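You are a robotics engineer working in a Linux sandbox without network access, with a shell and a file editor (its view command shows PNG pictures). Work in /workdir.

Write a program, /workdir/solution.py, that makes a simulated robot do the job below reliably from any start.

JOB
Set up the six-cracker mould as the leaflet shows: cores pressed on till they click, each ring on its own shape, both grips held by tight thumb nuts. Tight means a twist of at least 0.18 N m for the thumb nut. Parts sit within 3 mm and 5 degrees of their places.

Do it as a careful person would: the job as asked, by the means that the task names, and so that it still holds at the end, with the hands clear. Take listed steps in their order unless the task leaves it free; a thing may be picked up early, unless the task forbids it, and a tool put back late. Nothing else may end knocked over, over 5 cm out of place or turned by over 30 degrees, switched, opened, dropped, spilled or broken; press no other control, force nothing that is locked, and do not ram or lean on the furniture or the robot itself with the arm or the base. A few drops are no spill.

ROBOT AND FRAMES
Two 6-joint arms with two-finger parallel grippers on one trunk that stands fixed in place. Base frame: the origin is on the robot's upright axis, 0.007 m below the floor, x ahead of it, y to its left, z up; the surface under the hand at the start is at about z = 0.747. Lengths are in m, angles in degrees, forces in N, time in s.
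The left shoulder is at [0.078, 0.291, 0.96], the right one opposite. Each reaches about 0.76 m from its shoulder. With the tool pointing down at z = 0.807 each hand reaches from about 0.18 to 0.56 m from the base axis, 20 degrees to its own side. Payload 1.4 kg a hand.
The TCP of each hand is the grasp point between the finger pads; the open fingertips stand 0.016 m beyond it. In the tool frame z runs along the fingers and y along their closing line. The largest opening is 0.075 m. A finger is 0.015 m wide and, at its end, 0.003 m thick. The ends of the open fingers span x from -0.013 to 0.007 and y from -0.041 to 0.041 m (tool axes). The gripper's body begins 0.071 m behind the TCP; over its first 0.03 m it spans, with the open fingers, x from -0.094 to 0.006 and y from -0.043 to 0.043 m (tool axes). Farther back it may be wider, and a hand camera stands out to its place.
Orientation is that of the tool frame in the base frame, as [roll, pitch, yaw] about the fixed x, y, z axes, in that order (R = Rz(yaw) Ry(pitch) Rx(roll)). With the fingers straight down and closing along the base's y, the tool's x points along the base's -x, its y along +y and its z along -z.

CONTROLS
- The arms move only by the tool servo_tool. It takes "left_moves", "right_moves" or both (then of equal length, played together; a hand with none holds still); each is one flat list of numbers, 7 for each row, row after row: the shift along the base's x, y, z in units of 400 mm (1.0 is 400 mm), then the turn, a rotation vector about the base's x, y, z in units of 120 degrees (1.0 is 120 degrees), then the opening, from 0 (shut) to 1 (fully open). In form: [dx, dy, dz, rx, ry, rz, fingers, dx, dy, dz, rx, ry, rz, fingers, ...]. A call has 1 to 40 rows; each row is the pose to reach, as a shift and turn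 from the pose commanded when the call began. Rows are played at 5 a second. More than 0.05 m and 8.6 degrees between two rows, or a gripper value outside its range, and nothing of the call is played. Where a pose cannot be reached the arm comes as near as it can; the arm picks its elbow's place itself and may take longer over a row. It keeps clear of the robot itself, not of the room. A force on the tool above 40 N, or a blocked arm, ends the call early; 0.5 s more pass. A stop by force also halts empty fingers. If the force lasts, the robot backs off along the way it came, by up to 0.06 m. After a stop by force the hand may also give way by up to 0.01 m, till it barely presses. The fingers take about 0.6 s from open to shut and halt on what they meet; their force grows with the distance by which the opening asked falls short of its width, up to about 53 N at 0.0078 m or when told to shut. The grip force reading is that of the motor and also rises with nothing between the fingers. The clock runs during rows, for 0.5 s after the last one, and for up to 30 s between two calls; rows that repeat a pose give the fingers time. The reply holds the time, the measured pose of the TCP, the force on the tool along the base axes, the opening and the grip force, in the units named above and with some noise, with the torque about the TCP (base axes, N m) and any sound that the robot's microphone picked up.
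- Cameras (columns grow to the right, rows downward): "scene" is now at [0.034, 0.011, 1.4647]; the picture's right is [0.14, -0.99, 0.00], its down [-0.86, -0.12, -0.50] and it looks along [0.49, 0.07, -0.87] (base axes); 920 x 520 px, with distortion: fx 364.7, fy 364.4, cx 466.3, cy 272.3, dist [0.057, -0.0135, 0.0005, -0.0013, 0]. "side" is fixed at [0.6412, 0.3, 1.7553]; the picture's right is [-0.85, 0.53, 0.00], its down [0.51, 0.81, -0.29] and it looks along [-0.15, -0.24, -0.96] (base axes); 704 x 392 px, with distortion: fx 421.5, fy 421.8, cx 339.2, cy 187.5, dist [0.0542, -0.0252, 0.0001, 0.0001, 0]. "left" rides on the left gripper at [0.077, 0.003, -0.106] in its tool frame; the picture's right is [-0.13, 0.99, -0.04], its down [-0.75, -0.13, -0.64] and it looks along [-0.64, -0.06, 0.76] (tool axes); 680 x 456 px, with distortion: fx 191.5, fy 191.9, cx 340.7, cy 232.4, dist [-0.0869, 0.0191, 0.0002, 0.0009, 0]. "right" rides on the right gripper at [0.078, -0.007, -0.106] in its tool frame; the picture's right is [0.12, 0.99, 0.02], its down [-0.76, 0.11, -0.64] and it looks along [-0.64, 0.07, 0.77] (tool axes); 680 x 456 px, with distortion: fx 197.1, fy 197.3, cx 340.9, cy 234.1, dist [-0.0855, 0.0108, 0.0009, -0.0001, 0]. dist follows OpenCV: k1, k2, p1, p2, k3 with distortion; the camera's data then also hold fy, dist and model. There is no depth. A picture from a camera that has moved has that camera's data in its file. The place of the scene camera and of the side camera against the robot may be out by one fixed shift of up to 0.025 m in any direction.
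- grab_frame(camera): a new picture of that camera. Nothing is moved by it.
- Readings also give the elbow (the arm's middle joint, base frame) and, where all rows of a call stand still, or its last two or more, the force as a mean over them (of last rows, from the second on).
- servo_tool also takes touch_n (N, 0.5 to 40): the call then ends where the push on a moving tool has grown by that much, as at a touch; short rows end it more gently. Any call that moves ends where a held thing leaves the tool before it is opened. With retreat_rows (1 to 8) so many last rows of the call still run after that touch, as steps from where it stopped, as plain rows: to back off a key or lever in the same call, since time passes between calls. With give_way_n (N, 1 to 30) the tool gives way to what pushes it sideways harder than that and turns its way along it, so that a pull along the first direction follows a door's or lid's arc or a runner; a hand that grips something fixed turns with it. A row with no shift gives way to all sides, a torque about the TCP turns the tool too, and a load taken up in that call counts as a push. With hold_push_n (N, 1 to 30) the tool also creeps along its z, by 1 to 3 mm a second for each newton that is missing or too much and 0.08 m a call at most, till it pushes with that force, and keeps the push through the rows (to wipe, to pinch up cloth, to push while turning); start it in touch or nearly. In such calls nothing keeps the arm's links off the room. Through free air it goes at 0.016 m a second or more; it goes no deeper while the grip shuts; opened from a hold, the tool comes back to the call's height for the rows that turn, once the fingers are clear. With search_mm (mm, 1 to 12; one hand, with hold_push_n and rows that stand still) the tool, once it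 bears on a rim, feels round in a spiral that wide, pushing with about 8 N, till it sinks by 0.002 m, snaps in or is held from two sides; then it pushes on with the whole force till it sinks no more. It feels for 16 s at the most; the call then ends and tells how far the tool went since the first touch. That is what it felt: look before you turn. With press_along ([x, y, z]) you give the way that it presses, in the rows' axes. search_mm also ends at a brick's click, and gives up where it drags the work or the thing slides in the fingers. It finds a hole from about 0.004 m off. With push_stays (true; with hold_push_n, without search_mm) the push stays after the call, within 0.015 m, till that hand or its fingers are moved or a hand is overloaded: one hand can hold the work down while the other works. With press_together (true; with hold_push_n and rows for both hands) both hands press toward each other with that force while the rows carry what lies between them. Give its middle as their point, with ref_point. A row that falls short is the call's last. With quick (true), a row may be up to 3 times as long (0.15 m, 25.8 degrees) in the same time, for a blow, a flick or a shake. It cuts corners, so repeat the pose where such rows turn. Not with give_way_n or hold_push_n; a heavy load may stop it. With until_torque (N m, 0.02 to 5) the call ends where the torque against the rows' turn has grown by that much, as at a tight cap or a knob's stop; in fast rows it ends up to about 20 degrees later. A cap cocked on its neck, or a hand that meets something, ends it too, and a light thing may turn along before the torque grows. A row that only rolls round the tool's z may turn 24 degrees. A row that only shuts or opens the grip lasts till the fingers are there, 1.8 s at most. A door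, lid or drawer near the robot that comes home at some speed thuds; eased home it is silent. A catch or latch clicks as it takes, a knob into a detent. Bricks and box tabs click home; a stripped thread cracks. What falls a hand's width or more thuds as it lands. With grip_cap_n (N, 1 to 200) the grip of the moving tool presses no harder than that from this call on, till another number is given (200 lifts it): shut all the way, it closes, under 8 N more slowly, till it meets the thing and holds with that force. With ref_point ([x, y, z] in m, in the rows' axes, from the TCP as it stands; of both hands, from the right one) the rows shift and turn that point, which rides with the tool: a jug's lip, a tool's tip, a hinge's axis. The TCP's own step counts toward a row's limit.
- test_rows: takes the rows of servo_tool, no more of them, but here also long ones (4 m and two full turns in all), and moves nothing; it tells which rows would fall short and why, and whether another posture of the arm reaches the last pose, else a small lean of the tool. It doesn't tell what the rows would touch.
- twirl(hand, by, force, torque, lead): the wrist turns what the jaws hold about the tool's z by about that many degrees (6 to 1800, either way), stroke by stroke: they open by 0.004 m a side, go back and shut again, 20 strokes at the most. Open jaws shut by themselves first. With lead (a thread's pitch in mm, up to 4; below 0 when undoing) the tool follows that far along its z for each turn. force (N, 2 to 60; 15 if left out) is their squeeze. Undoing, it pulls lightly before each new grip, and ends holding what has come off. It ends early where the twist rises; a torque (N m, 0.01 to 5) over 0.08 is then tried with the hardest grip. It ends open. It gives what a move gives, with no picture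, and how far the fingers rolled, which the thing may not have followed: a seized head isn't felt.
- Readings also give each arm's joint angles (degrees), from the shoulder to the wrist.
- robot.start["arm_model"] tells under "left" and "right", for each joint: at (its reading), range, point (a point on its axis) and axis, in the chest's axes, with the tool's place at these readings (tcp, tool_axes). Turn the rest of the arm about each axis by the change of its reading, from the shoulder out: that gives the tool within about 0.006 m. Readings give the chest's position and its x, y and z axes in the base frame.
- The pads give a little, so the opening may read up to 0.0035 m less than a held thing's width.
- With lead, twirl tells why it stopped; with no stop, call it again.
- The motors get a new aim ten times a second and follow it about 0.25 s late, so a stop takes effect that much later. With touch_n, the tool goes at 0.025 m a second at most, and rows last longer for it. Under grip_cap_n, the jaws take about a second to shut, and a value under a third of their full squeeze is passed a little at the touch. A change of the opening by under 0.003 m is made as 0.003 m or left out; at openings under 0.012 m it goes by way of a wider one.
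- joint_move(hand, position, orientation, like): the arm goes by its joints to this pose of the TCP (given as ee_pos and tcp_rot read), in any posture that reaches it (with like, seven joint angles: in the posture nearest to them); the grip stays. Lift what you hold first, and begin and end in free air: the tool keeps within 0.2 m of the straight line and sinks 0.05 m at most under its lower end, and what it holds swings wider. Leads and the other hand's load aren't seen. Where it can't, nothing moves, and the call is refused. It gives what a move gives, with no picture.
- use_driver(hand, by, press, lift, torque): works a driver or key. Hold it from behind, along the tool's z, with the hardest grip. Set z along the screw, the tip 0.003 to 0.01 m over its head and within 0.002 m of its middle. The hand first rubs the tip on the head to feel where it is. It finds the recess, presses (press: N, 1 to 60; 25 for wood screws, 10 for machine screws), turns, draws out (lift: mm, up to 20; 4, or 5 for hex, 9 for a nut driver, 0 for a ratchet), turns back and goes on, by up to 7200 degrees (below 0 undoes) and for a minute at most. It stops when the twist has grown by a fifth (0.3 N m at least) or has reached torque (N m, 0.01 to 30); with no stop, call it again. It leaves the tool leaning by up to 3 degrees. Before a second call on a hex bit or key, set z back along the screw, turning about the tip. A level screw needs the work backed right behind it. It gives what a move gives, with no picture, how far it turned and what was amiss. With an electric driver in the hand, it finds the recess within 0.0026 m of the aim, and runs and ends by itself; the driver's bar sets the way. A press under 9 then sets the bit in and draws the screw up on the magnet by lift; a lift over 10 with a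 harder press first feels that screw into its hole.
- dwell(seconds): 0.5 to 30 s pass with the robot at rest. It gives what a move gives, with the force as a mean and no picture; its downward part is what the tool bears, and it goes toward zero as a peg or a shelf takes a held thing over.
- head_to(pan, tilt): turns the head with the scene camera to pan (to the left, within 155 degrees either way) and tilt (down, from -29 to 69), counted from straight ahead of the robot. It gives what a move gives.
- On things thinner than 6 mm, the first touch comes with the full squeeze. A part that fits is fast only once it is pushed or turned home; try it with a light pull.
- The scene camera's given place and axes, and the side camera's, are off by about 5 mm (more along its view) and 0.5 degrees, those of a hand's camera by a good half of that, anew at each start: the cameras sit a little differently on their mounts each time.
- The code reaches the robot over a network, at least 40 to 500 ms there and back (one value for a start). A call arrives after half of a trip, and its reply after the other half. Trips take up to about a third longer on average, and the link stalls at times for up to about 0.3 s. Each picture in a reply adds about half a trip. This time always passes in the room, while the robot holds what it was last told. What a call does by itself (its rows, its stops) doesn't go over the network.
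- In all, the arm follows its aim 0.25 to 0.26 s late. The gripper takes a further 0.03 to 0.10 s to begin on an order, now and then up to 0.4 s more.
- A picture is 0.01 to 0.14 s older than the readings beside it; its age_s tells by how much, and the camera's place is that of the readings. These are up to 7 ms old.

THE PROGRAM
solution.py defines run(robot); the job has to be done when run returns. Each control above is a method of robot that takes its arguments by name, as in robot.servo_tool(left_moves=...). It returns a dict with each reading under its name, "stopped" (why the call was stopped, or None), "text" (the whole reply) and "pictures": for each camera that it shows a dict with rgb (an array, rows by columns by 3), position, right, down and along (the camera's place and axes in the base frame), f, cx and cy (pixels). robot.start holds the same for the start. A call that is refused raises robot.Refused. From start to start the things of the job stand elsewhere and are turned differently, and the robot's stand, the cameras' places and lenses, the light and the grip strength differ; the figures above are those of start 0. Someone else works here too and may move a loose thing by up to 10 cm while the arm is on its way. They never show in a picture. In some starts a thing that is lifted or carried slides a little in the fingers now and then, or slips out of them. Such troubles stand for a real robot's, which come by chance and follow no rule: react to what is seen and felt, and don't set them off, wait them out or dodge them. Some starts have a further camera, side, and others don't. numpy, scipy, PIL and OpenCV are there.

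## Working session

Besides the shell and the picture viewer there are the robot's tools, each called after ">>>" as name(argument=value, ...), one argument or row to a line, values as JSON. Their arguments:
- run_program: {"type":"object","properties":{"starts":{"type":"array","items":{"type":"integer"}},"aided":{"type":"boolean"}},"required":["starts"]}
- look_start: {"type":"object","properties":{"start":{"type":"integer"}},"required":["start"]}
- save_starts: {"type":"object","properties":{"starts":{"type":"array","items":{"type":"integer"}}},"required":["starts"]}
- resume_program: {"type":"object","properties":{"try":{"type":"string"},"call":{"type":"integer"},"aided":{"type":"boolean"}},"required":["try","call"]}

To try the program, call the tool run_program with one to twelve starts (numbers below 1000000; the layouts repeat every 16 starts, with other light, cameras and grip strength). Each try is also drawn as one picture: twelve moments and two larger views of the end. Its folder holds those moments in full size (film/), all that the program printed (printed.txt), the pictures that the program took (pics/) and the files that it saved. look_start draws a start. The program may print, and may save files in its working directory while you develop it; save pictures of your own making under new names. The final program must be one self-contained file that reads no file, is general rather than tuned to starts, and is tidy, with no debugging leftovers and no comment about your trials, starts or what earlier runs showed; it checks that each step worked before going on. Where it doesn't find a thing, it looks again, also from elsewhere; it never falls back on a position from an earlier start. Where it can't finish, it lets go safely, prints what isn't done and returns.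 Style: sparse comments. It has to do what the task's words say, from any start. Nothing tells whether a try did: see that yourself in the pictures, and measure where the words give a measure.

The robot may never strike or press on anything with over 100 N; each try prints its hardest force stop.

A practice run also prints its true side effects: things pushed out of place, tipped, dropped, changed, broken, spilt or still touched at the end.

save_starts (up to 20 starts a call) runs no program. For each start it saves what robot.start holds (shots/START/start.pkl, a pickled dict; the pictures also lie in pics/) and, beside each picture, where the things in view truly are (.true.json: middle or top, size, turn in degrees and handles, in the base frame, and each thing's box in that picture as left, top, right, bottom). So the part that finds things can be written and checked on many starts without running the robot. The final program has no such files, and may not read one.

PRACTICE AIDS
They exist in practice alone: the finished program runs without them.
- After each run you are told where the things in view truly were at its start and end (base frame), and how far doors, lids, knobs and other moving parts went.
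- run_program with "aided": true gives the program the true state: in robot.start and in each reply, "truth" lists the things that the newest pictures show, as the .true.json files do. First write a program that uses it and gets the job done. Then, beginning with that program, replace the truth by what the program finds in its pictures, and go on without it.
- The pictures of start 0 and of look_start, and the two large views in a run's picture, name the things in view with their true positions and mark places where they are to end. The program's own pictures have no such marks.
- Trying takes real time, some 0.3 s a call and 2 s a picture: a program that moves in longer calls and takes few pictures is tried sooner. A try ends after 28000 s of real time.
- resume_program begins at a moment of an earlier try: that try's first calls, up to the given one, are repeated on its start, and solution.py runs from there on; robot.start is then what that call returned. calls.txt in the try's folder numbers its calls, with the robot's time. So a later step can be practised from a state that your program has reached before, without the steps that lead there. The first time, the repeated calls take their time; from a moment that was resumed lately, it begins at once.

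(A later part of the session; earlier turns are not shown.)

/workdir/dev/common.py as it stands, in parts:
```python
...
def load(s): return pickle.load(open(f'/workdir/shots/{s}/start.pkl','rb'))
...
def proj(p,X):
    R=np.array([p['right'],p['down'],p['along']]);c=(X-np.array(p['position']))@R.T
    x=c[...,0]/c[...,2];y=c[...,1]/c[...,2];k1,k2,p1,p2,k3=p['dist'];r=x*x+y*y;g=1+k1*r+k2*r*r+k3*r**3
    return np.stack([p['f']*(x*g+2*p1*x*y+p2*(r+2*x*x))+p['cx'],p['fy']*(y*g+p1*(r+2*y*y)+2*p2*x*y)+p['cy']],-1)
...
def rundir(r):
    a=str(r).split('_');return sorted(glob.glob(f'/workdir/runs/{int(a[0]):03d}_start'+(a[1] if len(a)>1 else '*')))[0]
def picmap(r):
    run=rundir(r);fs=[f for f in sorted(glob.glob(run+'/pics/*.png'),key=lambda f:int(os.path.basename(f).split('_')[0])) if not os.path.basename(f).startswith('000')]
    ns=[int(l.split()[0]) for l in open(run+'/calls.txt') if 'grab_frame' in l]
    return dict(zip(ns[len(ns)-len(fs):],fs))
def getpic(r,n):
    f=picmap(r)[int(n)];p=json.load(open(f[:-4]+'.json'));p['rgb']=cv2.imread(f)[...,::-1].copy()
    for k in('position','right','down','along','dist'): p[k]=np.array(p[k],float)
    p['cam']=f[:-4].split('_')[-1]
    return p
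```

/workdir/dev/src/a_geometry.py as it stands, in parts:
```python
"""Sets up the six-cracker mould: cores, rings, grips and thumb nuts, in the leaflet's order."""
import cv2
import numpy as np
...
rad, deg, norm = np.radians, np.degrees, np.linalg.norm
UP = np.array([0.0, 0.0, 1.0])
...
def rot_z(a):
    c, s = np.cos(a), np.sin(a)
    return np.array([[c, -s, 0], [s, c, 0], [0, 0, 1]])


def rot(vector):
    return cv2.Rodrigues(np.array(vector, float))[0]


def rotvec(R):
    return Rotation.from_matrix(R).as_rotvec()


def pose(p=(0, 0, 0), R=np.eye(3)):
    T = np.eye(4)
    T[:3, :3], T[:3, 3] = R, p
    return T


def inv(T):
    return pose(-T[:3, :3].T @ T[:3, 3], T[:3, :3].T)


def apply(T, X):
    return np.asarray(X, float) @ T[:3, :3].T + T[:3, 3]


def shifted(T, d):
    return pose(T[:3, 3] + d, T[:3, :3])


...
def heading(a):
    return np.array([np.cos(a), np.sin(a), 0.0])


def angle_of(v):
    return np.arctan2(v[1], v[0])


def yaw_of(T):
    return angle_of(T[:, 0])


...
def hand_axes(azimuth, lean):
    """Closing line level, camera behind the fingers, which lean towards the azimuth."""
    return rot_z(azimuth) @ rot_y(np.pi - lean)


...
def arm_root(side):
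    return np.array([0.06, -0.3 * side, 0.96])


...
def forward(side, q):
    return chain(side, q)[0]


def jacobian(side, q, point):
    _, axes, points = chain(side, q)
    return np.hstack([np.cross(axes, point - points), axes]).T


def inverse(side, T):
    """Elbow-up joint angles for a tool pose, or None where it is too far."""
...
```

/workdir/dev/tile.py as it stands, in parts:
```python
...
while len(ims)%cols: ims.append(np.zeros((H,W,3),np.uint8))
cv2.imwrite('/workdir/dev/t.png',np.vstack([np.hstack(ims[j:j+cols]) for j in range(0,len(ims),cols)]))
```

```bash
cd /workdir; cat > dev/src/b_vision.py <<'E'


# ---------------------------------------------------------------- shapes

class Prism:
    """Upright prism over a convex outline, hollow if it has a wall."""

    def __init__(self, colour, sides, width, low, high, wall=0.0, length=None, centre=(0, 0), turn=0.0):
        self.colour, self.low, self.high, self.wall = colour, low, high, wall
        angles = turn + 2 * np.pi * np.arange(sides) / sides
        self.normals = np.c_[np.cos(angles), np.sin(angles), np.zeros(sides)]
        half = np.full(sides, width / 2)
        half[1::2] = (length or width) / 2
        self.offsets = half + self.normals[:, :2] @ centre
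        self.centre = np.array([*centre, (low + high) / 2])
        self.walls = [(1, self.offsets, self.corners(self.offsets))]
        if wall:
            self.walls.append((-1, self.offsets - wall, self.corners(self.offsets - wall)))
        rim = self.walls[0][2]
        self.points = np.vstack([rim + low * UP, rim + high * UP])
        self.radius = norm(self.points - self.centre, axis=1).max()

    def corners(self, offsets):
        a, b = np.roll(self.normals, 1, 0), self.normals
        da, db = np.roll(offsets, 1), offsets
        det = a[:, 0] * b[:, 1] - a[:, 1] * b[:, 0]
        return np.c_[(da * b[:, 1] - db * a[:, 1]) / det, (db * a[:, 0] - da * b[:, 0]) / det, 0 * det]

    def silhouette(self, eye, step):
        """Points along the outline seen from eye, and the outward direction across the line of sight."""
        starts, ends, outs = [], [], []
        for sign, offsets, corners in self.walls:
            n = sign * self.normals
            facing = n @ eye > sign * offsets
            following = np.roll(corners, -1, 0)
            for z, cap, seen in ((self.high, UP, eye[2] > self.high), (self.low, -UP, eye[2] < self.low)):
                edge = facing != seen
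                starts.append(corners[edge] + z * UP)
                ends.append(following[edge] + z * UP)
                outs.append(n[edge] + cap)
            edge = (facing != np.roll(facing, 1)) & (sign > 0) & (self.high > self.low)
            starts.append(corners[edge] + self.low * UP)
            ends.append(corners[edge] + self.high * UP)
            outs.append((n + np.roll(n, 1, 0))[edge])
        starts, runs, outs = np.vstack(starts), np.vstack(ends) - np.vstack(starts), np.vstack(outs)
        lengths = norm(np.cross(runs, starts - eye), axis=1) / norm(starts - eye, axis=1) + 1e-9
        total = np.cumsum(lengths)
        s = np.arange(step / 2, total[-1], step)
        i = np.searchsorted(total, s)
        X = starts[i] + runs[i] * (1 - (total[i] - s) / lengths[i])[:, None]
        out = np.cross(runs[i], X - eye)
        return X, out * (np.sign((out * outs[i]).sum(1)) / norm(out, axis=1))[:, None]

    def hit(self, eye, X):
        """Where the rays from eye through X first meet the prism: 1 at X, infinite for a miss."""
        def span(normals, offsets):
            rate = (X - eye) @ normals.T + 1e-15
            t = (offsets - normals @ eye) / rate
            return np.where(rate < 0, t, -np.inf).max(1), np.where(rate > 0, t, np.inf).min(1)

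        first, last = span(np.vstack([self.normals, UP, -UP]), np.r_[self.offsets, self.high, -self.low])
        if self.wall:
            enter, leave = span(self.normals, self.offsets - self.wall)
            first = np.where((enter < first) & (first < leave), leave, first)
        return np.where((first <= last) & (first > 0), first, np.inf)

    def distance(self, X):
        side = (X @ self.normals.T - self.offsets).max(-1)
        if self.wall:
            side = np.maximum(side, -self.wall - side)
        cap = np.maximum(X[..., 2] - self.high, self.low - X[..., 2])
        return np.where((side > 0) & (cap > 0), np.hypot(side, cap), np.maximum(side, cap))


# ---------------------------------------------------------------- pictures

# Each colour is a stretch in (red against green, yellow against blue), as logarithms.
COLOURS = {
    "white": [(0.0, 0.0), (0.02, 0.06)],
    "board": [(0.22, 0.45), (0.28, 0.62)],
    "table": [(-0.30, -0.25), (-0.35, -0.60)],
    "green": [(-0.35, 0.25), (-0.55, 0.65)],
    "pink": [(0.45, -0.05), (1.00, -0.10)],
    "yellow": [(0.12, 1.00), (0.30, 1.50)],
    "brown": [(0.62, 0.45), (0.85, 0.75)],
}
CHROMA_STEP, CHROMA_BINS = 0.025, 160


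def chroma(rgb, white):
    L = np.log(rgb / white + 8)
    return np.stack([L[..., 0] - L[..., 1], (L[..., 0] + L[..., 1]) / 2 - L[..., 2]], -1)


class Palette:
    """What the colours of the job look like to one camera."""

    def __init__(self):
        self.white = np.ones(3, np.float32)
        self.colours = {name: np.array(ends) for name, ends in COLOURS.items()}
        self.update()

    def update(self):
        axis = (np.arange(CHROMA_BINS) - CHROMA_BINS / 2 + 0.5) * CHROMA_STEP
        grid = np.stack(np.meshgrid(axis, axis, indexing="ij"), -1)
        far = {}
        for name, (a, b) in self.colours.items():
            t = np.clip((grid - a) @ (b - a) / ((b - a) @ (b - a)), 0, 1)
            far[name] = norm((grid - a - t[..., None] * (b - a)) * [1.4, 1], axis=-1)
        self.tables = {}
        for name, own in far.items():
            other = np.min([d for n, d in far.items() if n != name], 0)
            self.tables[name] = np.clip(0.5 + 1.2 * (other - own) / (other + own + 1e-6), 0, 1).astype(np.float32).ravel()


class View:
    """A picture and the pose of its camera. Pixels that the robot itself hides are blind."""

    def __init__(self, picture, T, palette):
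        self.rgb = np.asarray(picture["rgb"], np.float32)
        self.T, self.palette = T, palette
        self.focal = np.array([picture["f"], picture.get("fy", picture["f"])])
        self.middle = np.array([picture["cx"], picture["cy"]])
        self.dist = np.array(picture.get("dist", np.zeros(5)), float)
        self.blind = np.zeros(self.rgb.shape[:2], np.float32)
        self.maps, self.bins = {}, None

    @property
    def eye(self):
        return self.T[:3, 3]

    def project(self, X):
        c = (X - self.eye) @ self.T[:3, :3]
        depth = np.maximum(c[..., 2], 1e-4)
        x, y = c[..., 0] / depth, c[..., 1] / depth
        k1, k2, p1, p2, k3 = self.dist
        r = np.minimum(x * x + y * y, 6.0)
        g = 1 + r * (k1 + r * (k2 + r * k3))
        u = np.stack([x * g + 2 * p1 * x * y + p2 * (r + 2 * x * x), y * g + 2 * p2 * x * y + p1 * (r + 2 * y * y)], -1)
        return np.where((r < 6)[..., None], u, 9 * u / norm(u + 1e-9, axis=-1, keepdims=True)) * self.focal + self.middle

    def on_level(self, pixels, z):
        """The points at height z that these pixels show."""
        u = (np.array(pixels, float).reshape(-1, 1, 2) - self.middle) / self.focal
        rays = np.c_[cv2.undistortPoints(u, np.eye(3), self.dist)[:, 0], np.ones(len(u))] @ self.T[:3, :3].T
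        return self.eye + rays * ((z - self.eye[2]) / np.minimum(rays[:, 2], -0.02))[:, None]

    def pixel_size(self, point):
        return norm(point - self.eye) / self.focal[0]

    def sample(self, image, pixels, outside=0.0):
        grid = pixels.astype(np.float32).reshape(-1, pixels.shape[-2], 2)
        if not grid.size:
            return np.zeros(pixels.shape[:-1] + image.shape[2:], np.float32)
        values = cv2.remap(image, grid, None, cv2.INTER_LINEAR, borderValue=outside)
        return values.reshape(pixels.shape[:-1] + image.shape[2:])

    def sees(self, pixels):
        return self.sample(self.blind, pixels, 1.0) < 0.01

    def likeness(self, colour):
        """For each pixel, from 0 to 1, how much it has that colour."""
        if self.bins is None:
            cell = np.clip(chroma(self.rgb, self.palette.white) / CHROMA_STEP + CHROMA_BINS / 2, 0, CHROMA_BINS - 1)
            self.bins = cell[..., 0].astype(int) * CHROMA_BINS + cell[..., 1].astype(int)
        if colour not in self.maps:
            self.maps[colour] = self.palette.tables[colour][self.bins]
            if colour == "white":
                self.maps[colour] *= np.clip(self.rgb[..., 1] / 30 - 1, 0, 1)
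        return self.maps[colour]

    def repaint(self):
        self.maps, self.bins = {}, None

    def hide(self, X, margin):
        hull = cv2.convexHull(np.clip(self.project(X), -2000, 2000).round().astype(np.int32))
        cv2.fillConvexPoly(self.blind, hull, 1.0)
        cv2.polylines(self.blind, [hull], True, 1.0, 2 * margin)

    def blobs(self, colour, least):
        count, _, stats, centres = cv2.connectedComponentsWithStats(
            ((self.likeness(colour) > 0.5) & (self.blind == 0)).astype(np.uint8))
        keep = [i for i in range(1, count) if stats[i, cv2.CC_STAT_AREA] >= least]
        return centres[keep], stats[keep, cv2.CC_STAT_AREA]


# ---------------------------------------------------------------- fitting shapes to pictures

def outline(view, shape, T, others=(), gap=2.5):
    """The visible outline of a shape at pose T: points and directions in its own frame, and colours."""
    eye = apply(inv(T), view.eye)
    parts = []
    for prism in shape:
        size = view.pixel_size(apply(T, prism.centre))
        X, out = prism.silhouette(eye, max(gap * size, prism.radius / 12))
        if prism.wall:
            keep = np.isinf(prism.hit(eye, X + 1.5 * size * out))
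            X, out = X[keep], out[keep]
        parts.append((X, out * size, np.full(len(X), prism.colour, object)))
    X, out, colours = (np.concatenate(p) for p in zip(*parts))
    world = apply(T, X - out)
    sight = world - view.eye
    keep = np.ones(len(X), bool)
    for other, place in others:
        local, local_eye = apply(inv(place), world), apply(inv(place), view.eye)
        for prism in other:
            near = norm(np.cross(apply(place, prism.centre) - view.eye, sight), axis=1) < prism.radius * norm(sight, axis=1)
            if near.any():
                keep[near] &= prism.hit(local_eye, local[near]) > 1
    return X[keep], out[keep], colours[keep]


def contrast(view, edge, T, shifts=np.zeros((1, 3)), depth=1.5):
    """How well an outline parts its colour from the rest, for each shift; and the share that is in view."""
    X, out, colours = edge
    total, seen = np.zeros(len(shifts)), np.zeros(len(shifts))
    for colour in set(colours):
        own = colours == colour
        inner, outer = (view.project(apply(T, X[own] + s * depth * out[own]) + shifts[:, None]) for s in (-1, 1))
        visible = view.sees(inner) & view.sees(outer)
        like = view.likeness(colour)
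        total += ((view.sample(like, inner) - view.sample(like, outer)) * visible).sum(1)
        seen += visible.sum(1)
    return total / np.maximum(seen, 0.5 * len(X) + 1), seen / (len(X) + 1e-9)


def search(view, shape, poses, radius, others=()):
    """The best of these poses, each shifted level by up to radius."""
    size = view.pixel_size(poses[0][:3, 3])
    step = max(1.5 * size, radius / 10)
    axis = np.arange(-np.ceil(radius / step), np.ceil(radius / step) + 1) * step
    shifts = np.array([(x, y, 0) for x in axis for y in axis if np.hypot(x, y) <= radius + step / 2])
    found = []
    for T in poses:
        scores = contrast(view, outline(view, shape, T, others, 4), T, shifts, max(1.5, 0.8 * step / size))[0]
        found.append((scores.max(), shifted(T, shifts[scores.argmax()])))
    return sorted(found, key=lambda f: -f[0])


def find_edges(view, edge, T, reach):
    """Looks for the true edge across each point of an outline, up to reach pixels away."""
    X, out, colours = edge
    at = view.project(apply(T, X))
    along = view.project(apply(T, X + 0.1 * np.cross(out, (X - apply(inv(T), view.eye))) / norm(T[:3, 3] - view.eye))) - at
    across = np.c_[along[:, 1], -along[:, 0]] / (norm(along, axis=1, keepdims=True) + 1e-12)
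    across *= np.sign(((view.project(apply(T, X + out)) - at) * across).sum(1))[:, None]
    steps = np.arange(-reach - 4, reach + 4.1, 0.5)
    lines = at[:, None] + steps[:, None] * across[:, None]
    like = np.zeros(lines.shape[:2])
    for colour in set(colours):
        like[colours == colour] = view.sample(view.likeness(colour), lines[colours == colour])
    sums = np.cumsum(like, 1)
    middle = np.arange(8, len(steps) - 8)
    drop = (sums[:, middle - 1] - sums[:, middle - 6] - sums[:, middle + 5] + sums[:, middle]) / 5
    best = (drop * (1 - 0.3 * (steps[middle] / reach) ** 2)).argmax(1)
    rows = np.arange(len(X))
    window = lines[rows[:, None], middle[best][:, None] + np.arange(-7, 8)]
    rgb = view.sample(view.rgb, window)
    inner, outer = rgb[:, 1:4].mean(1), rgb[:, -4:-1].mean(1) + 1
    signal = inner - 0.9 * outer * ((inner * outer).sum(1) / (outer * outer).sum(1))[:, None]
    profile = np.einsum("nsc,nc->ns", rgb, signal)
    slope = (profile[:, :-2] - profile[:, 2:]) * np.hanning(21)[4:-4]
    weight = np.maximum(slope - 0.3 * slope.max(1, keepdims=True), 0)
    fine = weight @ np.arange(-6, 7) * 0.5 / (weight.sum(1) + 1e-9)
    good = (drop[rows, best] > 0.35) & view.sees(window[:, 3:-3]).all(1) & (weight.sum(1) > 0)
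    return X[good], (at + (steps[middle[best]] + fine)[:, None] * across)[good], across[good]


def twisted(T, d):
    return pose(T[:3, 3] + d[:3], rot(d[3:]) @ T[:3, :3])


def difference(A, B):
    return np.r_[A[:3, 3] - B[:3, 3], rotvec(A[:3, :3] @ B[:3, :3].T)]


class Fit:
    """Pose of a shape fitted to the edges in some views, held near a prior by sigma (shift, then turn)."""

    def __init__(self, views, shape, T, sigma, others=(), reaches=(5, 3, 2), prior=None):
        prior, stiffness = T if prior is None else prior, np.diag(1 / np.array(sigma, float) ** 2)
        for reach in reaches:
            edges = [outline(view, shape, T, others) for view in views]
            marks = [find_edges(view, edge, T, reach) for view, edge in zip(views, edges)]

            def misses(P):
                return np.concatenate([((v.project(apply(P, X)) - at) * n).sum(1) for v, (X, at, n) in zip(views, marks)])

            for _ in range(3):
                miss = misses(T)
                J = np.stack([misses(twisted(T, 1e-5 * d)) - miss for d in np.eye(6)], 1) / 1e-5
                weight = 1 / (1 + (miss / (0.25 * reach)) ** 2) / (0.5 * reach) ** 2
                self.information = J.T @ (J * weight[:, None])
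                T = twisted(T, -np.linalg.solve(self.information + stiffness,
                                                J.T @ (weight * miss) + stiffness @ difference(T, prior)))
        self.T = T
        self.count = int((abs(miss) < 0.8).sum())
        self.share = self.count / (sum(len(edge[0]) for edge in edges) + 1e-9)
        self.score, self.seen = np.mean([contrast(v, edge, T) for v, edge in zip(views, edges)], 0)[:, 0]
E
cat > dev/src/c_parts.py <<'E'


# ---------------------------------------------------------------- the parts, at their nominal size

PAD_PLACES = [("green", 0.040, 0.078), ("pink", 0.040, 0.0), ("yellow", 0.040, -0.078),
              ("yellow", -0.040, 0.078), ("pink", -0.040, 0.0), ("green", -0.040, -0.078)]
SIDES = {"green": 4, "pink": 6, "yellow": 32}
PAD_WIDTH = {"green": 0.0406, "pink": 0.0429, "yellow": 0.0444}
PAD_TURN = {"green": 0.0, "pink": np.pi / 6, "yellow": 0.0}


def pad_tops(k):
    """The coloured tops, in the plate's frame: origin between them, x away from the robot."""
    return [Prism(c, SIDES[c], k * PAD_WIDTH[c], 0, 0, centre=(k * x, k * y), turn=PAD_TURN[c]) for c, x, y in PAD_PLACES]


def find_plate(view, z, k, slack, others=()):
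    """Pose of the plate from any two of its pads, or None. slack: how wrong the camera's pose may be, about 0.1 to 1."""
    shape, spots = pad_tops(k), {}
    for colour in SIDES:
        centres, areas = view.blobs(colour, 25)
        places = view.on_level(centres, z) if len(centres) else np.zeros((0, 3))
        spots[colour] = [p for p, a in zip(places, areas) if 0.1 < a * (view.pixel_size(p) / 0.04) ** 2 < 4]
    guesses = []
    for (c1, *p1), (c2, *p2) in itertools.combinations(PAD_PLACES, 2):
        model = k * np.array([p1 + [0], p2 + [0]])
        for a, b in itertools.product(spots[c1], spots[c2]):
            stretch = norm(b - a) / norm(model[1] - model[0])
            R = rot_z(angle_of(b - a) - angle_of(model[1] - model[0]))
            if abs(stretch - 1) < 0.1 + 0.25 * slack and R[0, 0] > 0:
                origin = (a + b) / 2 - stretch * R @ model.mean(0)
                pads = [(c, origin + stretch * k * R @ [x, y, 0]) for c, x, y in PAD_PLACES]
                support = sum(max([0] + [1 - norm(p - s) / 0.025 for s in spots[c]]) for c, p in pads)
                guesses.append((support, pose(view.eye + (origin - view.eye) / stretch, R)))
    sigma = [0.05, 0.05, 0.05, 0.08 * slack, 0.08 * slack, 0.2]
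    reaches = (10, 7, 5, 3, 2) if slack > 0.5 else (5, 3, 2)
    fits = [Fit([view], shape, T, sigma, others, reaches) for support, T in sorted(guesses, key=lambda g: -g[0])[:3] if support > 2.4]
    best = max(fits, key=lambda f: f.share, default=None)
    return best if best and best.share > 0.35 else None
E
sed -i 's/^import cv2$/import itertools\n\nimport cv2/' dev/src/a_geometry.py
cat > dev/build.py <<'E'
import glob,sys,os
src=''.join(open(f).read() for f in sorted(glob.glob('/workdir/dev/src/*.py')))
open('/workdir/dev/prog.py','w').write(src)
if len(sys.argv)>1:
    if sys.argv[1]=='final': open('/workdir/solution.py','w').write(src)
    else: open('/workdir/solution.py','w').write(src+'\n\n'+open('/workdir/dev/hooks.py').read()+'\n\n'+open(f'/workdir/dev/exp/{sys.argv[1]}.py').read())
E
mkdir -p dev/exp
cat > dev/viz.py <<'E'
from common import *
import prog as P
def campose(p):
    u,_,v=np.linalg.svd(np.array([p['right'],p['down'],p['along']]).T);return P.pose(p['position'],u@v)
def draw(view,items,box=None,k=2,label=''):
    im=view.rgb[...,::-1].astype(np.uint8).copy()
    b=cv2.Canny((view.blind*255).astype(np.uint8),50,100)>0;im[b]=(255,128,0)
    if box is None: box=(0,0,im.shape[1],im.shape[0])
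    x0,y0,x1,y1=map(int,box);im=np.pad(im,((600,600),(600,600),(0,0)))[y0+600:y1+600,x0+600:x1+600]
    im=cv2.resize(im,None,fx=k,fy=k,interpolation=cv2.INTER_CUBIC)
    for shape,T,*c in items:
        X,o,_=P.outline(view,shape,T,gap=1.5)
        for u in (view.project(P.apply(T,X))-[x0,y0]+.5)*k-.5:
            if abs(u).max()<5000: cv2.circle(im,tuple((u*16).astype(int)),10,c[0] if c else (255,255,0),-1,cv2.LINE_AA,4)
    cv2.putText(im,str(label),(4,16),0,0.5,(0,255,0),2)
    return im
def around(view,p,w,h=None):
    c=np.clip(view.project(np.array(p,float)),-200,1000);h=h or w;return(int(c[0])-w,int(c[1])-h,int(c[0])+w,int(c[1])+h)
def sheet(ims,cols,f='/workdir/dev/t.png'):
    H=max(i.shape[0] for i in ims);W=max(i.shape[1] for i in ims)
    ims=[np.pad(i,((0,H-i.shape[0]),(0,W-i.shape[1]),(0,0))) for i in ims]
    while len(ims)%cols: ims.append(np.zeros((H,W,3),np.uint8))
    cv2.imwrite(f,np.vstack([np.hstack(ims[j:j+cols]) for j in range(0,len(ims),cols)]))
CC={'white':(255,255,255),'board':(90,130,160),'table':(160,90,40),'green':(0,200,0),'pink':(200,80,255),'yellow':(0,255,255),'brown':(0,0,170)}
def classes(view):
    return np.clip(sum(view.likeness(c)[...,None]*np.array(v) for c,v in CC.items()),0,255).astype(np.uint8)
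E
cat > dev/v0.py <<'E'
from viz import *
import time
pal=P.Palette()
for s in range(33):
    d=load(s);out=[]
    for c in('scene','side'):
        if c in d['pictures']:
            p=d['pictures'][c];v=P.View(p,campose(p),pal);t=time.time();f=P.find_plate(v,0.772,1,.15)
            out.append((c,f and (f.T[:3,3].round(3).tolist(),round(np.degrees(P.yaw_of(f.T)),1),round(f.share,2)),round(time.time()-t,2)))
    print(s,*out)
for n in list(picmap('6_0'))[::3]:
    p=getpic('6_0',n);v=P.View(p,campose(p),pal);t=time.time();f=P.find_plate(v,0.772,1,1)
    print(n,f and (f.T[:3,3],round(np.degrees(P.yaw_of(f.T)),1),round(f.share,2)),round(time.time()-t,2))
E
python3 dev/build.py; python3 dev/v0.py | sed 's/np.float64//g'
```

```text
0 ('scene', ([0.575, 0.032, 0.755], (-12.0), 0.98), 0.08) ('side', ([0.544, 0.01, 0.739], (-11.8), 0.94), 0.05)
1 ('scene', ([0.686, 0.062, 0.737], (6.3), 0.92), 0.07) ('side', ([0.674, 0.074, 0.725], (6.5), 0.97), 0.06)
2 ('scene', ([0.462, 0.403, 0.818], (38.2), 0.95), 0.06) ('side', ([0.477, 0.41, 0.818], (38.1), 0.94), 0.05)
3 ('scene', ([0.666, 0.069, 0.716], (7.7), 0.85), 0.05) ('side', ([0.624, 0.085, 0.67], (7.9), 0.81), 0.05)
4 ('scene', ([0.537, 0.05, 0.761], (-10.9), 0.59), 0.05) ('side', ([0.533, 0.044, 0.741], (-11.1), 0.84), 0.05)
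5 ('scene', ([0.674, 0.052, 0.786], (0.1), 0.91), 0.06) ('side', ([0.677, 0.056, 0.77], (0.1), 0.89), 0.05)
6 ('scene', ([0.666, 0.046, 0.735], (5.0), 0.95), 0.08) ('side', ([0.663, 0.042, 0.727], (5.4), 0.95), 0.05)
7 ('scene', ([0.631, 0.045, 0.776], (6.5), 0.98), 0.05) ('side', ([0.64, 0.043, 0.757], (6.6), 0.66), 0.05)
8 ('scene', ([0.702, -0.149, 0.743], (-4.4), 0.97), 0.05) ('side', ([0.688, -0.146, 0.736], (-3.9), 0.98), 0.05)
9 ('scene', ([0.588, -0.017, 0.808], (-3.2), 0.98), 0.05) ('side', ([0.628, -0.039, 0.813], (-2.6), 0.78), 0.05)
10 ('scene', ([0.659, -0.084, 0.764], (-5.9), 0.9), 0.06) ('side', ([0.654, -0.086, 0.72], (-6.0), 0.87), 0.05)
11 ('scene', ([0.661, 0.149, 0.744], (13.3), 0.96), 0.07) ('side', ([0.655, 0.164, 0.717], (13.4), 0.95), 0.05)
12 ('scene', ([0.662, -0.134, 0.725], (-7.7), 0.98), 0.06) ('side', ([0.636, -0.156, 0.703], (-7.6), 0.96), 0.06)
13 ('scene', ([0.548, -0.259, 0.811], (-5.5), 0.95), 0.05) ('side', ([0.555, -0.248, 0.813], (-5.3), 0.83), 0.05)
14 ('scene', ([0.64, 0.095, 0.772], (6.3), 0.95), 0.06) ('side', ([0.644, 0.088, 0.774], (6.7), 0.9), 0.05)
15 ('scene', ([0.677, 0.02, 0.782], (2.2), 0.9), 0.06) ('side', ([0.682, 0.013, 0.772], (1.5), 0.85), 0.07)
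16 ('scene', ([0.549, 0.039, 0.746], (-11.6), 0.99), 0.07) ('side', ([0.55, 0.041, 0.707], (-11.7), 0.87), 0.05)
17 ('scene', ([0.701, 0.061, 0.746], (6.4), 0.89), 0.05) ('side', ([0.691, 0.071, 0.713], (6.8), 0.62), 0.04)
18 ('scene', None, 0.02) ('side', ([0.485, 0.439, 0.805], (38.0), 0.9), 0.05)
19 ('scene', ([0.632, 0.072, 0.712], (7.6), 0.69), 0.06) ('side', ([0.574, 0.066, 0.676], (7.7), 0.96), 0.05)
20 ('scene', ([0.553, 0.069, 0.78], (-11.6), 0.74), 0.05) ('side', ([0.546, 0.057, 0.75], (-11.2), 0.85), 0.06)
21 ('scene', ([0.664, 0.047, 0.788], (0.1), 0.98), 0.05) ('side', ([0.679, 0.051, 0.769], (-0.1), 0.99), 0.06)
22 ('scene', ([0.672, 0.052, 0.742], (5.8), 0.97), 0.05) ('side', ([0.639, 0.045, 0.722], (5.4), 0.98), 0.06)
23 ('scene', ([0.63, 0.047, 0.783], (5.9), 0.96), 0.06) ('side', ([0.632, 0.049, 0.763], (6.3), 0.92), 0.06)
24 ('scene', ([0.685, -0.147, 0.744], (-4.4), 0.94), 0.09) ('side', ([0.672, -0.149, 0.734], (-4.3), 0.67), 0.06)
25 ('scene', ([0.608, -0.003, 0.81], (-2.6), 0.77), 0.05) ('side', ([0.62, -0.011, 0.812], (-2.5), 0.99), 0.05)
26 ('scene', ([0.69, -0.086, 0.744], (-5.2), 0.8), 0.06) ('side', ([0.674, -0.093, 0.714], (-6.0), 0.79), 0.04)
27 ('scene', ([0.64, 0.147, 0.744], (13.4), 0.95), 0.06) ('side', ([0.63, 0.149, 0.716], (13.7), 0.9), 0.06)
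28 ('scene', ([0.678, -0.147, 0.721], (-7.9), 0.92), 0.05) ('side', ([0.644, -0.155, 0.709], (-7.9), 0.94), 0.06)
29 ('scene', ([0.538, -0.268, 0.828], (-4.9), 0.88), 0.06) ('side', ([0.554, -0.273, 0.815], (-5.0), 0.97), 0.05)
30 ('scene', ([0.653, 0.094, 0.782], (6.4), 0.83), 0.05) ('side', ([0.663, 0.097, 0.77], (6.5), 0.91), 0.05)
31 ('scene', ([0.692, 0.024, 0.782], (2.3), 0.88), 0.06) ('side', ([0.683, 0.014, 0.777], (2.0), 0.97), 0.06)
32 ('scene', ([0.549, 0.031, 0.761], (-12.3), 0.65), 0.05) ('side', ([0.528, 0.021, 0.705], (-11.7), 0.68), 0.05)
52 (array([0.5403, 0.0162, 0.7812]), (-12.8), 0.69) 0.08
58 (array([0.5409, 0.0213, 0.7792]), (-12.0), 0.88) 0.08
64 (array([0.5403, 0.0207, 0.7792]), (-11.8), 0.73) 0.07
70 (array([0.5425, 0.0187, 0.7792]), (-12.3), 0.86) 0.08
76 (array([0.5408, 0.021 , 0.7779]), (-11.9), 0.53) 0.08
82 (array([0.5404, 0.0199, 0.7858]), (-12.0), 0.74) 0.08
89 (array([0.5379, 0.0483, 0.7884]), (-10.6), 0.71) 0.07
95 (array([0.5455, 0.0437, 0.7801]), (-10.3), 0.74) 0.08
101 (array([0.5387, 0.0486, 0.7856]), (-10.1), 0.8) 0.08
107 (array([0.5434, 0.0449, 0.7791]), (-10.7), 0.9) 0.08
113 (array([0.541 , 0.0495, 0.779 ]), (-10.1), 0.79) 0.09
```

```bash
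cd /workdir; cat > dev/src/d_arm.py <<'E'


# ---------------------------------------------------------------- arms

STIFFNESS = np.array([80.0, 80, 80, 10, 10, 10])
FULL_GAP = 0.075
FINGER = np.array([(0.007, 0, 0.015), (-0.004, 0, 0.015), (0.007, 0.003, 0.015), (0.009, 0.022, -0.057),
                   (0.009, 0.023, -0.072), (0.009, 0, -0.072), (-0.06, 0, -0.07), (-0.06, 0.023, -0.07)])
PALM = np.array(list(itertools.product((0.008, -0.09), (-0.045, 0.045), (-0.068, -0.11))))
WRIST_BLOCK = np.array(list(itertools.product((-0.012, -0.075), (-0.032, 0.032), (-0.10, -0.19))))


def camera_pose(picture):
    u, _, v = np.linalg.svd(np.array([picture["right"], picture["down"], picture["along"]], float).T)
    return pose(picture["position"], u @ v)


def servo(paths, **options):
    """Plays a list of joint aims for each of one or two arms."""
    arms = list(paths)
    for first in range(0, len(paths[arms[0]]), 40):
        moves = {arm.name + "_moves": arm.rows(paths[arm][first:first + 40]) for arm in arms}
        reply = arms[0].robot.servo_tool(**moves, **options)
        for arm in arms:
            arm.aim = np.array(paths[arm][first:first + 40][-1])
            arm.read(reply)
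            if reply["stopped"]:
                arm.aim = arm.felt_aim()
        if reply["stopped"]:
            break
    return reply


class Arm:
    """One arm. Its joints are soft: aim is what they are told, q what the motors read, tool where the hand truly is."""

    def __init__(self, robot, name):
        self.robot, self.name, self.side = robot, name, {"left": -1, "right": 1}[name]
        self.root = arm_root(self.side)
        self.offsets, self.play, self.mount_error = np.zeros(6), np.zeros(6), np.zeros(6)
        self.palette, self.mount = Palette(), None
        self.read(robot.start)
        self.aim = self.felt_aim()
        self.opening = min(self.gap, FULL_GAP)

    def read(self, reply):
        def value(key):
            return np.array(reply[f"{self.name}_{key}"], float)

        q = rad(np.delete(value("joint angles"), 2) - [0, 0, 0, 0, 90, 0])
        T = pose(value("ee_pos"), Rotation.from_euler("xyz", value("tcp_rot"), degrees=True).as_matrix())
        weight = np.array([10.0, 10, 10, 1, 1, 1])
        A = np.vstack([jacobian(self.side, q, T[:3, 3]) * weight[:, None], np.eye(6)])
        self.q = q + np.linalg.lstsq(A, np.r_[weight * difference(T, forward(self.side, q)), np.zeros(6)], rcond=None)[0]
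        self.load = np.r_[value("mean force" if self.name + "_mean force" in reply else "contact_force"), value("torque")]
        self.gap = float(value("finger_gap"))

    def felt_aim(self):
        return self.q - jacobian(self.side, self.q, forward(self.side, self.q)[:3, 3]).T @ self.load / STIFFNESS

    @property
    def drive(self):
        return np.clip((self.aim - self.q) / rad(0.1), -1, 1)

    @property
    def tool(self):
        return forward(self.side, self.q + self.offsets - self.play * self.drive)

    def bearing(self, point):
        return angle_of(point[:3] - self.root)

    def distance(self, point):
        return norm((point[:3] - self.root)[:2])

    def joints_for(self, T, spare=0.0):
        q = inverse(self.side, T)
        if q is None or q[2] < rad(24) + 2 * spare:
            return None
        q = q - self.offsets
        return q if (q > JOINT_MIN + spare).all() and (q < JOINT_MAX - spare).all() else None

    def rows(self, path):
        start = forward(self.side, self.aim)
        steps = [difference(forward(self.side, q), start) for q in path]
        return [float(x) for d in steps for x in (*d[:3] / 0.4, *deg(d[3:]) / 120, self.opening / FULL_GAP)]

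    def paced(self, curve, speed):
        """Joint aims along curve(0..1), at up to speed metres a second and easing in and out."""
        poses = [forward(self.side, curve(t)) for t in np.linspace(0, 1, 9)]
        steps = np.array([difference(b, a) for a, b in zip(poses, poses[1:])])
        length = 8 * max(norm(steps[:, :3], axis=1).max(), 0.3 * norm(steps[:, 3:], axis=1).max())
        count = int(np.ceil(1.25 * length / (0.2 * speed))) + 1
        times = np.arange(1, count + 1) / count
        return [curve(t - 0.25 * np.sin(2 * np.pi * t) / (2 * np.pi)) for t in times]

    def swing(self, q, speed=0.2):
        start = self.aim.copy()
        return servo({self: self.paced(lambda t: start + t * (q - start), speed)})

    def look(self):
        picture = self.robot.grab_frame(camera=self.name)["pictures"][self.name]
        if self.mount is None:
            self.mount = inv(forward(self.side, self.q)) @ camera_pose(picture)
        view = View(picture, self.tool @ twisted(self.mount, self.mount_error), self.palette)
        for side in (-1, 1):
            view.hide(apply(self.tool, (FINGER + [0, self.gap / 2, 0]) * [1, side, 1]), 2)
        for block in (PALM, WRIST_BLOCK):
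            view.hide(apply(self.tool, block), 4)
        return view
E
cat > dev/hooks.py <<'E'
# ======== dev only
import pickle as _pk, time as _time, traceback as _tb
np.set_printoptions(precision=4, suppress=True, linewidth=170)
class Logged:
    def __init__(s, r):
        s._r = r; s.start = r.start; s.Refused = r.Refused; s.n = 0; s.truth = r.start.get('truth'); s.last = r.start
        s._f = open('log.pkl', 'wb'); _pk.dump((0, 'start', {}, {a: b for a, b in r.start.items() if a != 'pictures'}), s._f)
    def __getattr__(s, name):
        def call(**k):
            s.n += 1
            try: r = getattr(s._r, name)(**k)
            except s.Refused as e:
                _pk.dump((s.n, name, k, {'refused': str(e)}), s._f); s._f.flush(); raise
            if r.get('truth'): s.truth = r['truth']
            if 'left_ee_pos' in r: s.last = r
            _pk.dump((s.n, name, k, {a: b for a, b in r.items() if a != 'pictures'}), s._f); s._f.flush()
            return r
        return call
def note(*a):
    with open('notes.txt', 'a') as f: print(*a, file=f)
def keep(name, x):
    with open(name + '.pkl', 'ab') as f: _pk.dump(x, f)
E
cat > dev/exp/data.py <<'E'
VIEWS = [(0.50, 0, 0.15, 0, 35, 0), (0.58, 0, 0.12, 0, 45, 0), (0.50, 18, 0.11, -50, 30, 20), (0.44, 12, 0.10, -30, 15, 0),
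         (0.38, 25, 0.10, -45, 5, 0), (0.36, 0, 0.17, 0, 35, 0), (0.42, -12, 0.10, 30, 15, 0), (0.50, -14, 0.11, 45, 30, -20),
         (0.53, 0, 0.09, 0, 20, 25), (0.44, 0, 0.08, 0, 0, 0), (0.36, 10, 0.08, -70, -10, 0), (0.52, 5, 0.08, -10, 15, -25)]
def run(robot):
    robot = Logged(robot)
    arms = [Arm(robot, n) for n in ('left', 'right')]
    def park(a, out=20):
        a.swing(rad([out, -15, 90, 65, 0, 0]))
    for a in arms:
        a.opening = FULL_GAP; park(a)
    pal = Palette()
    def scene():
        p = robot.grab_frame(camera='scene')['pictures']['scene']; return View(p, camera_pose(p), pal)
    v = scene(); f = find_plate(v, 0.775, 1, 0.15)
    c = v.on_level(v.project(f.T[:3, 3]), 0.775)[0]
    for a in arms: park(a, np.clip(45 - a.side * deg(a.bearing(c)), 0, 60))
    robot.head_to(pan=float(deg(angle_of(c))), tilt=55.0)
    v = scene(); keep('meta', ('scene', robot.n, robot.truth)); truth = robot.truth
    for a in arms:
        if a.distance(c) > 0.8: continue
        for r, db, h, da, lean, roll in VIEWS:
            b = a.bearing(c) - a.side * rad(db); r = min(r, a.distance(c) - 0.02)
            T = pose((a.root + r * heading(b)) * [1, 1, 0] + (0.775 + h) * UP, hand_axes(b - a.side * rad(da), rad(lean)) @ rot_z(a.side * rad(roll)))
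            q = a.joints_for(T)
            if q is None: print('skip', r, db); continue
            rep = a.swing(q); a.look(); keep('meta', ('cal', robot.n, a.name, a.q, a.aim, a.gap, a.mount, a.felt_aim(), rep['stopped']))
        for t in sorted(truth, key=lambda t: t['centre'][1]):
            p = np.array(t['centre'])
            if min(arms, key=lambda o: o.distance(p) + (a.distance(c) > .8 if o is a else o.distance(c) > .8)) is not a: continue
            b = a.bearing(p)
            for lean, back in [(l, 0) for l in range(10, 41, 5)] + [(40, x) for x in np.arange(0.02, 0.2, 0.02)]:
                q = a.joints_for(pose(p + 0.08 * UP - back * heading(b), hand_axes(b, rad(lean))), rad(2))
                if q is not None: break
            rep = a.swing(q); a.look(); keep('meta', ('thing', robot.n, a.name, a.q, a.aim, a.gap, t, robot.truth))
        park(a, np.clip(45 - a.side * deg(a.bearing(c)), 0, 60))
E
python3 dev/build.py data; python3 -c "import solution"
```

```text
(no output)
```

>>> run_program(
  starts=[0,2],
  aided=true,
)

```text
start 0: the program ran to its end; ended at 103 s after 89 calls; force stops 0; side effects: none; picture: runs/008_start0/film.png
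truly, at the start (base frame, m): round ring middle [0.702, 0.274, 0.761], turned -53.0 degrees; six-sided ring middle [0.529, 0.263, 0.765], turned -44.0 degrees; square ring middle [0.452, 0.314, 0.765], turned -28.0 degrees; round ring middle [0.447, -0.223, 0.765], turned -37.0 degrees; six-sided ring middle [0.354, -0.178, 0.765], turned 37.0 degrees; square ring middle [0.57, -0.22, 0.765], turned -106.0 degrees; wooden grip middle [0.429, 0.158, 0.765], turned 63.0 degrees; wooden grip middle [0.37, -0.025, 0.765], turned 86.0 degrees; mould core middle [0.393, 0.211, 0.764], turned 46.0 degrees; mould core middle [0.292, 0.14, 0.755], turned -129.0 degrees; mould core middle [0.332, 0.107, 0.768], turned 144.0 degrees; mould core middle [0.322, 0.064, 0.764], turned 60.0 degrees; mould core middle [0.316, -0.01, 0.764], turned 74.0 degrees; mould core middle [0.319, -0.083, 0.764], turned -97.0 degrees; thumb nut middle [0.322, 0.266, 0.754], turned -180.0 degrees; thumb nut middle [0.277, -0.143, 0.763], turned 152.0 degrees
truly, at the end (base frame, m): round ring middle [0.702, 0.274, 0.761], turned -53.0 degrees; six-sided ring middle [0.529, 0.263, 0.765], turned -44.0 degrees; square ring middle [0.452, 0.314, 0.765], turned -28.0 degrees; round ring middle [0.447, -0.223, 0.765], turned -37.0 degrees; six-sided ring middle [0.354, -0.178, 0.765], turned 37.0 degrees; square ring middle [0.57, -0.22, 0.765], turned -106.0 degrees; wooden grip middle [0.405, 0.111, 0.765], turned 63.0 degrees; wooden grip middle [0.37, -0.025, 0.765], turned 86.0 degrees; mould core middle [0.394, 0.212, 0.764], turned 53.0 degrees; mould core middle [0.292, 0.14, 0.755], turned -129.0 degrees; mould core middle [0.332, 0.107, 0.768], turned 144.0 degrees; mould core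 middle [0.323, 0.065, 0.764], turned 51.0 degrees; mould core middle [0.317, -0.008, 0.764], turned 61.0 degrees; mould core middle [0.319, -0.085, 0.764], turned -82.0 degrees; thumb nut middle [0.322, 0.266, 0.754], turned -180.0 degrees; thumb nut middle [0.277, -0.143, 0.763], turned 152.0 degrees

start 2: the program ran to its end; ended at 83 s after 64 calls; force stops 0; side effects: none; picture: runs/008_start2/film.png
truly, at the start (base frame, m): round ring middle [0.391, 0.653, 0.756], turned 146.0 degrees; six-sided ring middle [0.308, 0.602, 0.756], turned 85.0 degrees; square ring middle [0.206, 0.571, 0.756], turned 160.0 degrees; round ring middle [0.611, 0.198, 0.756], turned -159.0 degrees; six-sided ring middle [0.503, 0.168, 0.756], turned -169.0 degrees; square ring middle [0.69, 0.289, 0.756], turned -59.0 degrees; wooden grip middle [0.324, 0.396, 0.756], turned 127.0 degrees; wooden grip middle [0.412, 0.259, 0.756], turned 133.0 degrees; mould core middle [0.204, 0.385, 0.755], turned -61.0 degrees; mould core middle [0.247, 0.347, 0.755], turned 6.0 degrees; mould core middle [0.306, 0.316, 0.755], turned 67.0 degrees; mould core middle [0.312, 0.291, 0.759], turned -175.0 degrees; mould core middle [0.338, 0.25, 0.755], turned 17.0 degrees; mould core middle [0.369, 0.208, 0.755], turned 121.0 degrees; thumb nut middle [0.167, 0.471, 0.753], turned 28.0 degrees; thumb nut middle [0.463, 0.092, 0.753], turned -82.0 degrees
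truly, at the end (base frame, m): round ring middle [0.391, 0.653, 0.756], turned 146.0 degrees; six-sided ring middle [0.308, 0.602, 0.756], turned 85.0 degrees; square ring middle [0.206, 0.571, 0.756], turned 160.0 degrees; round ring middle [0.611, 0.198, 0.756], turned -159.0 degrees; six-sided ring middle [0.503, 0.168, 0.756], turned -169.0 degrees; square ring middle [0.69, 0.289, 0.756], turned -59.0 degrees; wooden grip middle [0.324, 0.396, 0.756], turned 127.0 degrees; wooden grip middle [0.412, 0.259, 0.756], turned 133.0 degrees; mould core middle [0.204, 0.385, 0.755], turned -61.0 degrees; mould core middle [0.247, 0.347, 0.755], turned 6.0 degrees; mould core middle [0.306, 0.316, 0.755], turned 67.0 degrees; mould core middle [0.312, 0.291, 0.759], turned -175.0 degrees; mould core middle [0.338, 0.25, 0.755], turned 17.0 degrees; mould core middle [0.369, 0.208, 0.755], turned 121.0 degrees; thumb nut middle [0.167, 0.471, 0.753], turned 28.0 degrees; thumb nut middle [0.463, 0.092, 0.753], turned -82.0 degrees
```

```bash
cd /workdir; cat >> dev/common.py <<'E'
def pickles(f):
    out=[]
    with open(f,'rb') as h:
        while True:
            try: out.append(pickle.load(h))
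            except EOFError: return out
E
python3 - <<'E'
import sys; sys.path.insert(0,'dev')
from viz import *
ims=[]
for r in('8_0','8_2'):
    M=pickles(rundir(r)+'/meta.pkl');ims.append(getpic(r,M[0][1])['rgb'][...,::-1])
    for m in M:
        if m[0]=='cal' and r=='8_0': print(m[1],m[2],np.degrees(m[4]-m[3]).round(2),np.degrees(m[7]-m[4]).round(2),m[8])
M=pickles(rundir('8_0')+'/meta.pkl')
sheet([cv2.resize(getpic('8_0',m[1])['rgb'][...,::-1],(460,308),interpolation=cv2.INTER_AREA) for m in M if m[0]=='cal'][:12],4,'dev/t1.png')
cv2.imwrite('dev/t.png',np.vstack([np.hstack(ims),cv2.imread('dev/t1.png')]))
E
```

```text
9 left [ 0.35  0.8  -0.9  -0.19 -0.   -0.02] [-0.4  -1.25 -0.44 -7.9   0.16 -0.28] None
11 left [ 0.4   0.69  0.21 -0.39  0.02  0.18] [-0.36 -0.71 -0.87 -3.92 -0.31 -0.17] None
13 left [ 0.14  1.16 -0.91  0.57 -0.33  0.08] [ -0.12  -2.04  -0.78 -10.74  -0.34  -1.34] None
15 left [ 0.19 -0.63  0.29 -0.12  0.26  0.24] [-0.14  0.63 -0.43 -0.89 -0.23 -0.09] None
17 left [ 0.1  -0.42  0.07  0.38  0.73  0.04] [-0.2   0.79  1.46  9.65 -0.45  1.14] None
19 left [ 0.28 -0.33  0.46 -0.58  0.3   0.13] [ 0.09  0.73  0.72  6.7  -1.54  0.56] None
21 left [ 0.14  1.34 -1.54  0.89 -0.04  0.17] [ -0.04  -1.96  -0.12 -10.27  -0.14   0.92] None
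23 left [ 0.13  0.87 -0.72  0.16  0.35 -0.55] [  0.52  -1.48  -0.84 -10.17  -1.53   1.56] None
25 left [-0.14  0.84 -0.35  0.3  -0.5  -0.47] [ 0.23 -0.83  0.22 -1.39  0.    0.49] None
27 left [ 0.29  0.29 -0.07  0.29  0.3  -0.3 ] [ 0.02  0.39  1.13  6.03 -1.21  0.28] None
29 left [-0.01 -0.39  0.2  -0.41  0.46 -0.1 ] [ 0.06  0.23 -0.41 -0.1   0.09 -0.28] None
31 left [-0.05  1.06 -0.74  0.47 -0.17  0.21] [-0.21 -1.89 -0.59 -9.37  0.82 -1.18] None
52 right [-0.03  0.56  0.11 -1.76 -0.31 -0.3 ] [ 0.21 -1.14 -1.59 -7.1  -0.03  0.52] None
54 right [-0.14  0.74  0.01 -1.62 -0.31 -0.11] [ 0.35 -1.39 -1.89 -9.56 -0.28  0.4 ] None
56 right [-0.27  1.21 -1.31  0.16 -1.22 -0.13] [ 0.   -1.75  0.45 -5.    1.47 -0.57] None
58 right [ 0.   -0.42 -0.37 -0.37 -0.16  0.16] [ 0.22  0.82  1.77  9.39 -0.2   1.2 ] None
60 right [-0.49 -0.65  0.01  0.14 -0.35 -0.31] [-0.07  0.95  1.62 10.81  2.36  1.1 ] None
62 right [ 0.12 -0.7   0.69 -1.31  0.19  0.53] [ 0.26  0.81 -0.68  0.63 -1.48  0.15] None
64 right [ 0.06  0.62 -0.14 -0.6   0.56  0.09] [  0.23  -1.57  -1.95 -10.81  -1.25   1.54] None
66 right [ 0.05  0.63  0.08 -1.03  0.71 -0.57] [  0.88  -1.87  -2.45 -12.99  -2.24   1.67] None
68 right [-0.25  0.24  0.98 -1.48 -0.31 -0.18] [ 0.42 -0.16 -1.18 -0.95 -0.41  0.51] None
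70 right [ 0.04 -0.41  0.22 -0.49  0.1  -0.4 ] [-0.11  1.39  1.89 15.28  0.47  0.01] None
72 right [-0.28 -0.42 -0.04 -0.61  0.11 -0.45] [ 0.38  0.48  0.6   4.28 -0.4   0.96] None
74 right [-0.48  1.42 -1.58  0.15 -0.91  0.35] [  0.85  -2.47  -0.5  -15.2   -0.2   -1.51] None
```

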